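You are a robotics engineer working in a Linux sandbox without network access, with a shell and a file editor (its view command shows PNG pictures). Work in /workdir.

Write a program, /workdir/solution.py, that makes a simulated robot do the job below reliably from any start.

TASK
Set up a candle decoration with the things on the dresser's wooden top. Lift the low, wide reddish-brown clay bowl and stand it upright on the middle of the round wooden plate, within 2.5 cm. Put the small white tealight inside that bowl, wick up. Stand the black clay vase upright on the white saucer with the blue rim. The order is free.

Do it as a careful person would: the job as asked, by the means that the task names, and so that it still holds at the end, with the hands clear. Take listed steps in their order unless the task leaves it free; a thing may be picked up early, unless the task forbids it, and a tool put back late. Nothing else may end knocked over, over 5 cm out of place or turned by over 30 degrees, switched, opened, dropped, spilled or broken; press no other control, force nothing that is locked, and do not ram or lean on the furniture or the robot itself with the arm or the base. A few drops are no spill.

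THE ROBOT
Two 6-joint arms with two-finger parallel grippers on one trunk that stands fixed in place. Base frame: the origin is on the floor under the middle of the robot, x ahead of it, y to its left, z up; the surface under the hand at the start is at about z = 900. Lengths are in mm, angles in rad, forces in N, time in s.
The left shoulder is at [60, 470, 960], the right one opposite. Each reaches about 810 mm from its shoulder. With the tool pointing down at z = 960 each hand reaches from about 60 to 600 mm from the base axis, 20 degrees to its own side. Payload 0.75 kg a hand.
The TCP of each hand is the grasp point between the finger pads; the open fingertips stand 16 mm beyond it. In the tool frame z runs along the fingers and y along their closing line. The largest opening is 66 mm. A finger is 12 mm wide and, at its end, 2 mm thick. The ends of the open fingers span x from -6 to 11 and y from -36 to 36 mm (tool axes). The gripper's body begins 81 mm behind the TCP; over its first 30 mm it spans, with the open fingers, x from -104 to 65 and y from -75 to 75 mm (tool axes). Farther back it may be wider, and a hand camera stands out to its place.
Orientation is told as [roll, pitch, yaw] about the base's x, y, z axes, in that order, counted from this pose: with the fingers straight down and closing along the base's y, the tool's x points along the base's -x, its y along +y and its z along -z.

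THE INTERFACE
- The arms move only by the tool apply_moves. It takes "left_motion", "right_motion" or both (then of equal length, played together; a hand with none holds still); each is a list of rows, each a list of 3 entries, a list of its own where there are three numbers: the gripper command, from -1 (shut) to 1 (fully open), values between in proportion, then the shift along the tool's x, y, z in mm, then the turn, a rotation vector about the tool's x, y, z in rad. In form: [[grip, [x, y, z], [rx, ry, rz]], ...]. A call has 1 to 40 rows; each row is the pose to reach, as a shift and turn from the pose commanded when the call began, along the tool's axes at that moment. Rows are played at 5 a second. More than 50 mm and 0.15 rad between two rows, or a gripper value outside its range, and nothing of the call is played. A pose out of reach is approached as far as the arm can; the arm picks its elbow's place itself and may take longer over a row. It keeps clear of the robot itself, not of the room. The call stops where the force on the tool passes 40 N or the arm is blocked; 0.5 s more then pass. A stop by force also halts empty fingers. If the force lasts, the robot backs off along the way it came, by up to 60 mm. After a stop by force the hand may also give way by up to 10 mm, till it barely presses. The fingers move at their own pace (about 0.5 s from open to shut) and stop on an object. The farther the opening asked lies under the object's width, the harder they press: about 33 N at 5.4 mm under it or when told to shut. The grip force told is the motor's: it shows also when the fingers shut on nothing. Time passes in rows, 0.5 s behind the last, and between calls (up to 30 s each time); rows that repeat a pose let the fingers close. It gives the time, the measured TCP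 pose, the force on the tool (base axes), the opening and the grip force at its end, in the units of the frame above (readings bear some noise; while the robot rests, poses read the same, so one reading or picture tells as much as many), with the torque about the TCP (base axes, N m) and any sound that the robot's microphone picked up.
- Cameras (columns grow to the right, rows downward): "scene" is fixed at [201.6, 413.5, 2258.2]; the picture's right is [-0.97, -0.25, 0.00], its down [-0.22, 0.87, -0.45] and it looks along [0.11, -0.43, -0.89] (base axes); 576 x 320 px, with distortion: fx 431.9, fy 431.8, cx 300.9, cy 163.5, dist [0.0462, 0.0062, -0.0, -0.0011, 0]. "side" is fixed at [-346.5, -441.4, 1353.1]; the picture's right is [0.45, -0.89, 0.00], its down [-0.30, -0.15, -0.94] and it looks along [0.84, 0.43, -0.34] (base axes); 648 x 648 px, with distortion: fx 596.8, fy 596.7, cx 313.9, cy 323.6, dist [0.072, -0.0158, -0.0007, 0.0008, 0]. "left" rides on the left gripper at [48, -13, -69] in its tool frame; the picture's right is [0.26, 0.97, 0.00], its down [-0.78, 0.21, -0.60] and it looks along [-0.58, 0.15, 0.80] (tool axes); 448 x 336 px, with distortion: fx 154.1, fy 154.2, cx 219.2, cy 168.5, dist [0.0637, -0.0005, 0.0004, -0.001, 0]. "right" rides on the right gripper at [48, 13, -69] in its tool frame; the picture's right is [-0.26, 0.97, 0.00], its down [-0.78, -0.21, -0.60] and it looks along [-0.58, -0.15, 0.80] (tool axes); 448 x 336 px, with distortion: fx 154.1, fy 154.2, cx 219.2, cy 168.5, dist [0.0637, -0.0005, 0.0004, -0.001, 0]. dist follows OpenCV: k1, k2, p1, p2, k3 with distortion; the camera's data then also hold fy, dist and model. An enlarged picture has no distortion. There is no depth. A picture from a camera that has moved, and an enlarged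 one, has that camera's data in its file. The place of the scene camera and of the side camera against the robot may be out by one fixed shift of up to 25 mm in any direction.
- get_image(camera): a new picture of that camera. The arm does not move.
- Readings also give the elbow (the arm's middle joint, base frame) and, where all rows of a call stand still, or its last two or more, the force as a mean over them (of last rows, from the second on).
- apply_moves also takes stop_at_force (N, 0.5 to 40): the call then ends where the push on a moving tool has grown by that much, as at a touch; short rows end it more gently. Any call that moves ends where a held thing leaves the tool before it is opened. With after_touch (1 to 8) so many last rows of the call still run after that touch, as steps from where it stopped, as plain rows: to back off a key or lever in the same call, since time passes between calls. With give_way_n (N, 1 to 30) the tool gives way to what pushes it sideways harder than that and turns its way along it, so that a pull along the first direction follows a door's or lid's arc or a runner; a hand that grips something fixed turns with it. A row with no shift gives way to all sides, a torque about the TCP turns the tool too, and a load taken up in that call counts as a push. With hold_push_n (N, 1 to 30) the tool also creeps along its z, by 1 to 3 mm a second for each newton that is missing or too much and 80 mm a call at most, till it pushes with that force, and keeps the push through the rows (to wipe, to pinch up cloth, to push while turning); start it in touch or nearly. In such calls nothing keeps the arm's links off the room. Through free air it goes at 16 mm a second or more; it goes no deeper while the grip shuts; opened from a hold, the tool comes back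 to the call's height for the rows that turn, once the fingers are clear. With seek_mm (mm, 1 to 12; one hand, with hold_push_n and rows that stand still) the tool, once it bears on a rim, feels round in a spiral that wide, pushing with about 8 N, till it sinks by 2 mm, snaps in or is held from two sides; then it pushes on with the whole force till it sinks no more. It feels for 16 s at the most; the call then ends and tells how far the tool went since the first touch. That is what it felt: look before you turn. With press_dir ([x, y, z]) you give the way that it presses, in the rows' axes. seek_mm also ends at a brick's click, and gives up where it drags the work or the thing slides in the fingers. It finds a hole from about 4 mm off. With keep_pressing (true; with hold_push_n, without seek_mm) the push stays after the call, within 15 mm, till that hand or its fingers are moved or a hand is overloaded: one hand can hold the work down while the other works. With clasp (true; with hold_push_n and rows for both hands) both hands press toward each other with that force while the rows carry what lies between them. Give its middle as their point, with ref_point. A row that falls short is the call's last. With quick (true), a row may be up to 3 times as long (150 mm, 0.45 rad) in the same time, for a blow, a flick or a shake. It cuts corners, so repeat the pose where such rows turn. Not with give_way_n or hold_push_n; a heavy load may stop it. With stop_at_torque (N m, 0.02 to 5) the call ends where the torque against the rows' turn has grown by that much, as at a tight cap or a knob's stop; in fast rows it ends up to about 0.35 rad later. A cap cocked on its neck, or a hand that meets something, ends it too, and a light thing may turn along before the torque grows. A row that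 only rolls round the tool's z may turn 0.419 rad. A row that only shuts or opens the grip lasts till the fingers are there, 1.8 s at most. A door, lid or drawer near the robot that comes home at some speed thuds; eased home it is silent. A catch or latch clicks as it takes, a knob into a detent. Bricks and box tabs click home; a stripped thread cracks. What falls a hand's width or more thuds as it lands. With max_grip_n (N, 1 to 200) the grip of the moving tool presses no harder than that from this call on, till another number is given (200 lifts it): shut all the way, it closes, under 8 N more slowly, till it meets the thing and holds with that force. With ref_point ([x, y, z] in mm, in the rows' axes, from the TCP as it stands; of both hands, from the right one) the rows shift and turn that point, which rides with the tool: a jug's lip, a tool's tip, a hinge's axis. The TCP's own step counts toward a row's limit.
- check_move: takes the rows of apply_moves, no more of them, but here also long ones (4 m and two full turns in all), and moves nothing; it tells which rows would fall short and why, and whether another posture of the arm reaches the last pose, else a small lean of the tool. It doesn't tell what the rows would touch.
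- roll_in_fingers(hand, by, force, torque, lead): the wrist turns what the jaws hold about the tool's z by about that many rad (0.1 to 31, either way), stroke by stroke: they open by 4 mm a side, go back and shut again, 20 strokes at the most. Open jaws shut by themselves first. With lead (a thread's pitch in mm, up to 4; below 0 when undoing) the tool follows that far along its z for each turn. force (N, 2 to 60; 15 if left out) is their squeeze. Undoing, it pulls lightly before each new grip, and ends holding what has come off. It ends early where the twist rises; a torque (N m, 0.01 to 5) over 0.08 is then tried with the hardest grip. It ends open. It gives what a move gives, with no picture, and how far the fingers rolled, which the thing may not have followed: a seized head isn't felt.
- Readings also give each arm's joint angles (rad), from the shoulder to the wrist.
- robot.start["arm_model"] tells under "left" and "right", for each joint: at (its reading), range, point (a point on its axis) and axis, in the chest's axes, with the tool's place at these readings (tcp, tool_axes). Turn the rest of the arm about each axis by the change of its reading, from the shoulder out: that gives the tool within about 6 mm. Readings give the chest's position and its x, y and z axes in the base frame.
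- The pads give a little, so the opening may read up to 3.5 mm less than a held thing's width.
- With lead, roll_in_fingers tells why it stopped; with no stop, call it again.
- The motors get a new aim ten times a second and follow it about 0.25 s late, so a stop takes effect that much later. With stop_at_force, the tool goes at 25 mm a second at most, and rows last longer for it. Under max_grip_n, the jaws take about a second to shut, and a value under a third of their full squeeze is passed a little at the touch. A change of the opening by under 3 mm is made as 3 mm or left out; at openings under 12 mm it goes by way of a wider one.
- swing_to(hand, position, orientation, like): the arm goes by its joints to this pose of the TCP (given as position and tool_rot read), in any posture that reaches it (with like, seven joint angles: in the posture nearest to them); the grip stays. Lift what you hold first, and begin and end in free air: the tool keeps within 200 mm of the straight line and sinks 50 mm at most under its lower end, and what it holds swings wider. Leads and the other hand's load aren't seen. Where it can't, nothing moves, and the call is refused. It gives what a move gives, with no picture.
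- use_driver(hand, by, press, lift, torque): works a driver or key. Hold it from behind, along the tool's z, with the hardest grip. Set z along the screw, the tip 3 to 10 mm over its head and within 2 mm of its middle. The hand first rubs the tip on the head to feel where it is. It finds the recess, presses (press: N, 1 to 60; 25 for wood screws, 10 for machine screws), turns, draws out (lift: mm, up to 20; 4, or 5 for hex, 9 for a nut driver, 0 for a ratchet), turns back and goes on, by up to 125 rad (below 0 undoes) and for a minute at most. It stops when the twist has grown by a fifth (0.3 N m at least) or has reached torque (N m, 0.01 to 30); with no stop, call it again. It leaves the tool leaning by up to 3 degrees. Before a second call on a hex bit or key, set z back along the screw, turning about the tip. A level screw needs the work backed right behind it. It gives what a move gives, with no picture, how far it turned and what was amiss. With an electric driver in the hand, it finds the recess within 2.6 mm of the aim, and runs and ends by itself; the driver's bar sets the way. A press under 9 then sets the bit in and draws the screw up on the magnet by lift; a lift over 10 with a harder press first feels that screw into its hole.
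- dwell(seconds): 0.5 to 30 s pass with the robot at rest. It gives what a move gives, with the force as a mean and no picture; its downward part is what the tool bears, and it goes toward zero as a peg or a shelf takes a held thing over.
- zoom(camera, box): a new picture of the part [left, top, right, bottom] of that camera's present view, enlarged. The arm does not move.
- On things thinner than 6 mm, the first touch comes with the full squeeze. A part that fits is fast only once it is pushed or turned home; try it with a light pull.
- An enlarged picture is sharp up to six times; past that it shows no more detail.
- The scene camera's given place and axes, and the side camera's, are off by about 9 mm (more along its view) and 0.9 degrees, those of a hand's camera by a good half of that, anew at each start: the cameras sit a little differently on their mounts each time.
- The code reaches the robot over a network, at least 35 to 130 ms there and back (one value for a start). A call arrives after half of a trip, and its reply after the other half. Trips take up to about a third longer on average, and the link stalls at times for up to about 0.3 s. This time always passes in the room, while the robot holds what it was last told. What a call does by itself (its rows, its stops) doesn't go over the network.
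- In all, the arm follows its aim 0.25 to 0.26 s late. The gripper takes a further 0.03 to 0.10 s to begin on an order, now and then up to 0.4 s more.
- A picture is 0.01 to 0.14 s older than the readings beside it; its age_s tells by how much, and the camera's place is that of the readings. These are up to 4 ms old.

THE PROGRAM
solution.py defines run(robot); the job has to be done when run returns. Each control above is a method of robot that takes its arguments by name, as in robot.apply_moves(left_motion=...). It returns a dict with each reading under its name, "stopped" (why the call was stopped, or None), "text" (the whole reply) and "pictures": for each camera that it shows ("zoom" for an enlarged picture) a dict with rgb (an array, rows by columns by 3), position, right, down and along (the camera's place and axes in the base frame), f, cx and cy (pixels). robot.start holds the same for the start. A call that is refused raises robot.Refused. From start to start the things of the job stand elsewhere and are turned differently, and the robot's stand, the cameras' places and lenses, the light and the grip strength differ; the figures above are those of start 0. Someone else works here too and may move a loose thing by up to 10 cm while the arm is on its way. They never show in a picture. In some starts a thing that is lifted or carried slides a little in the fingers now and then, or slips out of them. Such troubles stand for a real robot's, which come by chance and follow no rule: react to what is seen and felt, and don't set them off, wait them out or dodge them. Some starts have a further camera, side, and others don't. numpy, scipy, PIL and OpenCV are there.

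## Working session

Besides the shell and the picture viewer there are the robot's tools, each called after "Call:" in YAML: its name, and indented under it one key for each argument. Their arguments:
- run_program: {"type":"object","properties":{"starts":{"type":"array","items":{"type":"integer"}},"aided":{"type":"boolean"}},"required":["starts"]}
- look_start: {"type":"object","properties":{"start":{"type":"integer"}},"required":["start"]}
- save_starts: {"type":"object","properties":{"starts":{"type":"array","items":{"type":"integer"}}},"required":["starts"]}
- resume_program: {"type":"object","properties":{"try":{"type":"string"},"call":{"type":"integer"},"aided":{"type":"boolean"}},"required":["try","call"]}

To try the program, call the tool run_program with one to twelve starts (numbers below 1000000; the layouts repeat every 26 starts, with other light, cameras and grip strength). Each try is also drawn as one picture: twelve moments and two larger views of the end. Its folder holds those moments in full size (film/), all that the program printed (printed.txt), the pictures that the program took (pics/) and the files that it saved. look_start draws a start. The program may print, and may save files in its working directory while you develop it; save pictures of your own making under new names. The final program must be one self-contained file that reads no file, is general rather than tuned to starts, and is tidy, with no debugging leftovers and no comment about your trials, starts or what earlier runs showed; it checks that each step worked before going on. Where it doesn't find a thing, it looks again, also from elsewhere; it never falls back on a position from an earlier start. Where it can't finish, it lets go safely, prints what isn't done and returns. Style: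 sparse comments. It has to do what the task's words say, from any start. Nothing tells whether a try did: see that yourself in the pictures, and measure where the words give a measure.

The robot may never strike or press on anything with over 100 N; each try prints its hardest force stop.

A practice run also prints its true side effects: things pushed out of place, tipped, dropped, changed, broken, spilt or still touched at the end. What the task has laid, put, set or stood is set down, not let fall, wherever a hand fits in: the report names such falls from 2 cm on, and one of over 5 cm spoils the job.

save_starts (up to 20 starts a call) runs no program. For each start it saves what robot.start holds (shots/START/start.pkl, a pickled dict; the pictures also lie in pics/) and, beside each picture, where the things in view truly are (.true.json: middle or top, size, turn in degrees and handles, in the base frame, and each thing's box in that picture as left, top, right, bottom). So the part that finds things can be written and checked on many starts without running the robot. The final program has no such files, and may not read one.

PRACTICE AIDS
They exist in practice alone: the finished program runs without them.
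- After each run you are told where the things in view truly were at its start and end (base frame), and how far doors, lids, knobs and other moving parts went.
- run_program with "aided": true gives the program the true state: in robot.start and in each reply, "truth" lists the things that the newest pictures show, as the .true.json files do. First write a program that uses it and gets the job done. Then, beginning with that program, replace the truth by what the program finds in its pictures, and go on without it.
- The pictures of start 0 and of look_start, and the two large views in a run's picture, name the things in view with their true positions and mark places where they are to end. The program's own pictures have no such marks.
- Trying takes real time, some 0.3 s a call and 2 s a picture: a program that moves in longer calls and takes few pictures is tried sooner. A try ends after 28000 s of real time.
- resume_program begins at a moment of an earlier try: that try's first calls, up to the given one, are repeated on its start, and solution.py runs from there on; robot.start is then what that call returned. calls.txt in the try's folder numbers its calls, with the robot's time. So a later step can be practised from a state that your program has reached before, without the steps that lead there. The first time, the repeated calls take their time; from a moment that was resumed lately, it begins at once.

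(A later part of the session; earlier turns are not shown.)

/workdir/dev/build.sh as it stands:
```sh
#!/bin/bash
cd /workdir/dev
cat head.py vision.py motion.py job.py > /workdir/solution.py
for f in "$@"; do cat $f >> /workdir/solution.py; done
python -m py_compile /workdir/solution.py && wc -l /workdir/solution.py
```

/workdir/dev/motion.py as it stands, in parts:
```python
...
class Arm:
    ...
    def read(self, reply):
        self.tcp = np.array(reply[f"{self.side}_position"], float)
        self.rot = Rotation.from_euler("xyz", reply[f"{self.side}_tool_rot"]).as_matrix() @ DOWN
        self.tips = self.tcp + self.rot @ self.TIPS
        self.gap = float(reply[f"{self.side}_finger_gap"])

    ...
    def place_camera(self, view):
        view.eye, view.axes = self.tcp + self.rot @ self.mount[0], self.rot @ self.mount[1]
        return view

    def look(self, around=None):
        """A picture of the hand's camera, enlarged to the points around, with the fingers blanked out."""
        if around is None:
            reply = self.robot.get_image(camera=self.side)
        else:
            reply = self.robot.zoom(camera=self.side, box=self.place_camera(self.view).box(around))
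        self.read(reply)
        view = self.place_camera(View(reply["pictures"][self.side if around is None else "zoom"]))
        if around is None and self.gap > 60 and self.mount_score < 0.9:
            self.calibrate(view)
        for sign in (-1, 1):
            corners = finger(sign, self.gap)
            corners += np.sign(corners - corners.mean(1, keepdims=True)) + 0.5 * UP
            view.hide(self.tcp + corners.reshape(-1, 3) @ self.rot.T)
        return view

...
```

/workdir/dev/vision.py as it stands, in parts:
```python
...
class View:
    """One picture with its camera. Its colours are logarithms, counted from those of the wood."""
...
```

Call:
run_program:
  starts: [4,6]
  aided: true

```text
start 4: the program ran to its end; ended at 7 s after 4 calls; force stops 0; side effects: none; picture: runs/007_start4/film.png
truly, at the start (base frame, mm): clay bowl middle [408.0, 204.0, 934.0], turned -168.0 degrees; wooden plate middle [570.0, 0.0, 908.0], turned -90.0 degrees; tealight middle [321.0, 7.0, 908.0], turned 138.0 degrees; clay bowl top [408.0, 204.0, 905.0], turned -168.0 degrees; black clay vase middle [560.0, -260.0, 993.0], turned -90.0 degrees; saucer middle [348.0, -124.0, 908.0], turned -133.0 degrees; coin middle [430.0, -300.0, 901.0], turned -90.0 degrees; coin middle [450.0, -335.0, 901.0], turned -90.0 degrees; coin middle [430.0, -370.0, 901.0], turned -90.0 degrees; spare mate gourd middle [548.0, -68.0, 1363.0], turned -90.0 degrees; spare mate gourd middle [545.0, 33.0, 1363.0], turned -89.0 degrees; coin middle [450.0, -405.0, 901.0], turned -90.0 degrees; clay jug middle [564.0, 155.0, 1394.0], turned -90.0 degrees; dresser top drawer middle [447.0, -10.0, 747.0], slid to 0.0 (shut 0.0, open 310.0); felt polishing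 block middle [510.0, 420.0, 917.0], turned -90.0 degrees
truly, at the end (base frame, mm): clay bowl middle [408.0, 204.0, 934.0], turned -168.0 degrees; wooden plate middle [570.0, 0.0, 908.0], turned -90.0 degrees; tealight middle [321.0, 7.0, 908.0], turned 138.0 degrees; clay bowl top [408.0, 204.0, 905.0], turned -168.0 degrees; black clay vase middle [560.0, -260.0, 993.0], turned -90.0 degrees; saucer middle [348.0, -124.0, 908.0], turned -133.0 degrees; coin middle [430.0, -300.0, 901.0], turned -90.0 degrees; coin middle [450.0, -335.0, 901.0], turned -90.0 degrees; coin middle [430.0, -370.0, 901.0], turned -90.0 degrees; spare mate gourd middle [548.0, -68.0, 1363.0], turned -90.0 degrees; felt polishing block middle [510.0, 420.0, 917.0], turned -90.0 degrees; spare mate gourd middle [545.0, 33.0, 1363.0], turned -89.0 degrees; coin middle [450.0, -405.0, 901.0], turned -90.0 degrees; radio tuning knob middle [557.0, 558.0, 956.0], turned to 0.0 degrees (shut 0.0, open 270.0); dresser top drawer middle [447.0, -10.0, 747.0], slid to 0.0 (shut 0.0, open 310.0); radio volume knob middle [564.0, 604.0, 956.0], turned to 0.0 degrees (shut 0.0, open 270.0)
truly, parts that move: dresser top drawer slides from 0 (shut) to 310 (open) mm: 0 at the start, 0 to 0 on the way, 0 at the end; radio tuning knob turns from 0 (shut) to 270 (open) degrees: 0 at the start, 0 to 0 on the way, 0 at the end; radio volume knob turns from 0 (shut) to 270 (open) degrees: 0 at the start, 0 to 0 on the way, 0 at the end
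834, in new
    trace('##', name, *[getattr(x, 'side', x) for x in a if not isinstance(x, (Sighting, View))]); return old(self, *a, **k)
                                                                                                          ~~~^^^^^^^^^^^^^^^
  File "solution.py", line 485, in survey
    arm.look()
    ~~~~~~~~^^
  File "solution.py", line 403, in look
    self.read(reply)
    ~~~~~~~~~^^^^^^^
  File "solution.py", line 271, in read
    self.tcp = np.array(reply[f"{self.side}_position"], float)
                        ~~~~~^^^^^^^^^^^^^^^^^^^^^^^^^
KeyError: 'left_position'

end 6.6

start 6: the program ran to its end; ended at 4 s after 4 calls; force stops 0; side effects: none; picture: runs/007_start6/film.png
truly, at the start (base frame, mm): clay bowl middle [444.0, 78.0, 934.0], turned 156.0 degrees; wooden plate middle [510.0, -157.0, 908.0], turned -90.0 degrees; tealight middle [308.0, 54.0, 908.0], turned -43.0 degrees; clay bowl top [444.0, 78.0, 905.0], turned 156.0 degrees; black clay vase middle [463.0, -444.0, 993.0], turned -18.0 degrees; saucer middle [370.0, -307.0, 908.0], turned -90.0 degrees; radio volume knob middle [504.0, 447.0, 956.0], turned to 0.0 degrees (shut 0.0, open 270.0); radio tuning knob middle [497.0, 401.0, 956.0], turned to 0.0 degrees (shut 0.0, open 270.0); radio middle [562.0, 491.0, 996.0], turned -98.0 degrees; felt polishing block middle [450.0, 263.0, 917.0], turned -90.0 degrees; coin middle [370.0, -457.0, 901.0], turned -90.0 degrees; open tin of wax middle [610.0, 263.0, 911.0], turned -90.0 degrees; spare mate gourd middle [548.0, -168.0, 1363.0], turned -90.0 degrees; coin middle [390.0, -492.0, 901.0], turned -90.0 degrees; spare mate gourd middle [545.0, -67.0, 1363.0], turned -89.0 degrees; coin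 middle [370.0, -527.0, 901.0], turned -90.0 degrees
truly, at the end (base frame, mm): clay bowl middle [444.0, 78.0, 934.0], turned 156.0 degrees; wooden plate middle [510.0, -157.0, 908.0], turned -90.0 degrees; tealight middle [308.0, 54.0, 908.0], turned -43.0 degrees; clay bowl top [444.0, 78.0, 905.0], turned 156.0 degrees; black clay vase middle [463.0, -444.0, 993.0], turned -18.0 degrees; saucer middle [370.0, -307.0, 908.0], turned -90.0 degrees; coin middle [370.0, -457.0, 901.0], turned -90.0 degrees; radio volume knob middle [504.0, 447.0, 956.0], turned to 0.0 degrees (shut 0.0, open 270.0); radio tuning knob middle [497.0, 401.0, 956.0], turned to 0.0 degrees (shut 0.0, open 270.0); spare mate gourd middle [548.0, -168.0, 1363.0], turned -90.0 degrees; coin middle [390.0, -492.0, 901.0], turned -90.0 degrees; spare mate gourd middle [545.0, -67.0, 1363.0], turned -89.0 degrees; felt polishing block middle [450.0, 263.0, 917.0], turned -90.0 degrees; radio middle [562.0, 491.0, 996.0], turned -98.0 degrees; coin middle [370.0, -527.0, 901.0], turned -90.0 degrees; coffee cup middle [552.0, -440.0, 1345.0], turned -90.0 degrees
truly, parts that move: radio volume knob turns from 0 (shut) to 270 (open) degrees: 0 at the start, 0 to 0 on the way, 0 at the end; radio tuning knob turns from 0 (shut) to 270 (open) degrees: 0 at the start, 0 to 0 on the way, 0 at the end
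834, in new
    trace('##', name, *[getattr(x, 'side', x) for x in a if not isinstance(x, (Sighting, View))]); return old(self, *a, **k)
                                                                                                          ~~~^^^^^^^^^^^^^^^
  File "solution.py", line 485, in survey
    arm.look()
    ~~~~~~~~^^
  File "solution.py", line 403, in look
    self.read(reply)
    ~~~~~~~~~^^^^^^^
  File "solution.py", line 271, in read
    self.tcp = np.array(reply[f"{self.side}_position"], float)
                        ~~~~~^^^^^^^^^^^^^^^^^^^^^^^^^
KeyError: 'left_position'

end 4.1
```

```bash
cd /workdir; ls runs
```

```text
003_start1
004_start9
005_start4
006_start17
006_start24
007_start4
007_start6
```

```bash
cd /workdir/dev; python - <<'E'
s=open('motion.py').read()
s=s.replace("""        self.read(reply)
        view = self.place_camera(View(reply""","""        view = self.place_camera(View(reply""")
open('motion.py','w').write(s)
E
./build.sh tail.py; cat ../runs/007_start4/trace.txt
```

```text
842 /workdir/solution.py
   0.0       true bowl [408.0, 204.0, 934.0] 0 [900.0, 967.0]
   0.0       true plate [570.0, 0.0, 908.0] 0 [900.0, 916.0]
   0.0       true tealight [321.0, 7.0, 908.0] 0 [900.0, 916.0]
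   0.0       true vase [560.0, -260.0, 993.0] 0 [900.0, 1086.0]
   0.0       true saucer [348.0, -124.0, 908.0] 0 [900.0, 916.0]
   0.0 ## survey
   2.0 go l [ 179.9  262.1 1115. ] tilt -1 roll -60 miss [ 0.9  2.1 -2.1] F [  5. -10.   7.] gap 66.0 learnt [[0, -1, 0], [6, 0, 6]]
   5.8 go l [ 190.  470. 1115.] tilt 0 roll 0 miss [ 0.9 -0.9  2.3] F [ 8. -2.  7.] gap 66.0 learnt [[0, -1, 0], [1, 0, 0]]
   6.6 pic 0 get_image {'camera': 'left'}
   6.6 Traceback (most recent call last):
  File "solution.py", line 841, in run
    try: (EXPERIMENT if 'EXPERIMENT' in globals() else _run)(Proxy(robot))
         ~~~~~~~~~~~~~~~~~~~~~~~~~~~~~~~~~~~~~~~~~~~~~~~~~~~^^^^^^^^^^^^^^
  File "solution.py", line 779, in run
    job.work()
    ~~~~~~~~^^
  File "solution.py", line 768, in work
    self.survey()
    ~~~~~~~~~~~^^
  File "solution.py", line 834, in new
    trace('##', name, *[getattr(x, 'side', x) for x in a if not isinstance(x, (Sighting, View))]); return old(self, *a, **k)
                                                                                                          ~~~^^^^^^^^^^^^^^^
  File "solution.py", line 485, in survey
    arm.look()
    ~~~~~~~~^^
  File "solution.py", line 403, in look
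    self.read(reply)
    ~~~~~~~~~^^^^^^^
  File "solution.py", line 271, in read
    self.tcp = np.array(reply[f"{self.side}_position"], float)
                        ~~~~~^^^^^^^^^^^^^^^^^^^^^^^^^
KeyError: 'left_position'
```

Call:
run_program:
  starts: [4,6]
  aided: true

```text
start 4: the program ran to its end; ended at 578 s after 384 calls; force stops 0; side effects: none; picture: runs/008_start4/film.png
truly, at the start (base frame, mm): clay bowl middle [408.0, 204.0, 934.0], turned -168.0 degrees; wooden plate middle [570.0, 0.0, 908.0], turned -90.0 degrees; tealight middle [321.0, 7.0, 908.0], turned 138.0 degrees; clay bowl top [408.0, 204.0, 905.0], turned -168.0 degrees; black clay vase middle [560.0, -260.0, 993.0], turned -90.0 degrees; saucer middle [348.0, -124.0, 908.0], turned -133.0 degrees; coin middle [430.0, -300.0, 901.0], turned -90.0 degrees; coin middle [450.0, -335.0, 901.0], turned -90.0 degrees; coin middle [430.0, -370.0, 901.0], turned -90.0 degrees; spare mate gourd middle [548.0, -68.0, 1363.0], turned -90.0 degrees; spare mate gourd middle [545.0, 33.0, 1363.0], turned -89.0 degrees; coin middle [450.0, -405.0, 901.0], turned -90.0 degrees; clay jug middle [564.0, 155.0, 1394.0], turned -90.0 degrees; dresser top drawer middle [447.0, -10.0, 747.0], slid to 0.0 (shut 0.0, open 310.0); felt polishing block middle [510.0, 420.0, 917.0], turned -90.0 degrees
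truly, at the end (base frame, mm): clay bowl middle [575.0, 4.0, 950.0], turned 171.0 degrees; wooden plate middle [570.0, 0.0, 908.0], turned -90.0 degrees; tealight middle [577.0, 2.0, 929.0], turned 142.0 degrees; clay bowl top [575.0, 4.0, 921.0], turned 171.0 degrees; black clay vase middle [560.0, -260.0, 993.0], turned -90.0 degrees; saucer middle [348.0, -124.0, 908.0], turned -133.0 degrees; coin middle [430.0, -370.0, 901.0], turned -90.0 degrees; coin middle [450.0, -405.0, 901.0], turned -90.0 degrees; coin middle [450.0, -335.0, 901.0], turned -90.0 degrees; coin middle [430.0, -300.0, 901.0], turned -90.0 degrees; felt polishing block middle [510.0, 420.0, 917.0], turned -90.0 degrees; button tin lid middle [608.0, -450.0, 1024.0], turned to -0.0 degrees (shut 0.0, open 100.0); coin tin lid middle [608.0, -590.0, 1024.0], turned to -0.0 degrees (shut 0.0, open 100.0)
truly, parts that move: dresser top drawer slides from 0 (shut) to 310 (open) mm: 0 at the start, 0 to 0 on the way, 0 at the end; radio tuning knob turns from 0 (shut) to 270 (open) degrees: 0 at the start, 0 to 0 on the way, 0 at the end; radio volume knob turns from 0 (shut) to 270 (open) degrees: 0 at the start, 0 to 0 on the way, 0 at the end; button tin lid turns from 0 (shut) to 100 (open) degrees: -0 at the start, -0 to -0 on the way, -0 at the end; coin tin lid turns from 0 (shut) to 100 (open) degrees: -0 at the start, -0 to -0 on the way, -0 at the end; dresser third drawer slides from 0 (shut) to 310 (open) mm: 0 at the start, 0 to 0 on the way, 0 at the end; sweet tin lid turns from 0 (shut) to 100 (open) degrees: -0 at the start, -0 to -0 on the way, -0 at the end
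the bowl is not where it was
the tealight is not in the bowl
can't find the tealight
can't find the tealight
can't find the tealight
can't find the tealight
can't find the tealight
can't find the tealight
can't find the tealight
can't find the tealight
can't find the tealight
Not done: the tealight is not in the bowl.
Not done: the vase is not on the saucer.
end 577.9

start 6: the program ran to its end; ended at 380 s after 207 calls; force stops 0; side effects: none; picture: runs/008_start6/film.png
truly, at the start (base frame, mm): clay bowl middle [444.0, 78.0, 934.0], turned 156.0 degrees; wooden plate middle [510.0, -157.0, 908.0], turned -90.0 degrees; tealight middle [308.0, 54.0, 908.0], turned -43.0 degrees; clay bowl top [444.0, 78.0, 905.0], turned 156.0 degrees; black clay vase middle [463.0, -444.0, 993.0], turned -18.0 degrees; saucer middle [370.0, -307.0, 908.0], turned -90.0 degrees; radio volume knob middle [504.0, 447.0, 956.0], turned to 0.0 degrees (shut 0.0, open 270.0); radio tuning knob middle [497.0, 401.0, 956.0], turned to 0.0 degrees (shut 0.0, open 270.0); radio middle [562.0, 491.0, 996.0], turned -98.0 degrees; felt polishing block middle [450.0, 263.0, 917.0], turned -90.0 degrees; coin middle [370.0, -457.0, 901.0], turned -90.0 degrees; open tin of wax middle [610.0, 263.0, 911.0], turned -90.0 degrees; spare mate gourd middle [548.0, -168.0, 1363.0], turned -90.0 degrees; coin middle [390.0, -492.0, 901.0], turned -90.0 degrees; spare mate gourd middle [545.0, -67.0, 1363.0], turned -89.0 degrees; coin middle [370.0, -527.0, 901.0], turned -90.0 degrees
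truly, at the end (base frame, mm): clay bowl middle [446.0, 77.0, 934.0], turned 155.0 degrees; wooden plate middle [510.0, -157.0, 908.0], turned -90.0 degrees; tealight middle [443.0, 78.0, 913.0], turned -58.0 degrees; clay bowl top [446.0, 77.0, 905.0], turned 155.0 degrees; black clay vase middle [463.0, -444.0, 993.0], turned -18.0 degrees; saucer middle [370.0, -307.0, 908.0], turned -90.0 degrees; coin middle [370.0, -457.0, 901.0], turned -90.0 degrees; coin middle [370.0, -527.0, 901.0], turned -90.0 degrees; coin middle [390.0, -492.0, 901.0], turned -90.0 degrees; coin middle [390.0, -562.0, 901.0], turned -90.0 degrees; radio volume knob middle [504.0, 447.0, 956.0], turned to 0.0 degrees (shut 0.0, open 270.0); radio tuning knob middle [497.0, 401.0, 956.0], turned to 0.0 degrees (shut 0.0, open 270.0); felt polishing block middle [450.0, 263.0, 917.0], turned -90.0 degrees; radio middle [562.0, 491.0, 996.0], turned -98.0 degrees; coffee cup middle [552.0, -440.0, 1345.0], turned -90.0 degrees; coffee cup middle [553.0, -556.0, 1345.0], turned -91.0 degrees
truly, parts that move: radio volume knob turns from 0 (shut) to 270 (open) degrees: 0 at the start, 0 to 0 on the way, 0 at the end; radio tuning knob turns from 0 (shut) to 270 (open) degrees: 0 at the start, 0 to 0 on the way, 0 at the end; button tin lid turns from 0 (shut) to 100 (open) degrees: -0 at the start, -0 to -0 on the way, -0 at the end; dresser top drawer slides from 0 (shut) to 310 (open) mm: 0 at the start, 0 to 0 on the way, 0 at the end; dresser third drawer slides from 0 (shut) to 310 (open) mm: 0 at the start, 0 to 0 on the way, 0 at the end
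the bowl is not where it was
the bowl is not where it was
the bowl is not where it was
the bowl is not where it was
the bowl is not where it was
the bowl is not where it was
the bowl is not where it was
the bowl is not where it was
the bowl is not where it was
the bowl is not where it was
the bowl is not where it was
Not done: the bowl is not on the plate.
Not done: the vase is not on the saucer.
end 379.5
```

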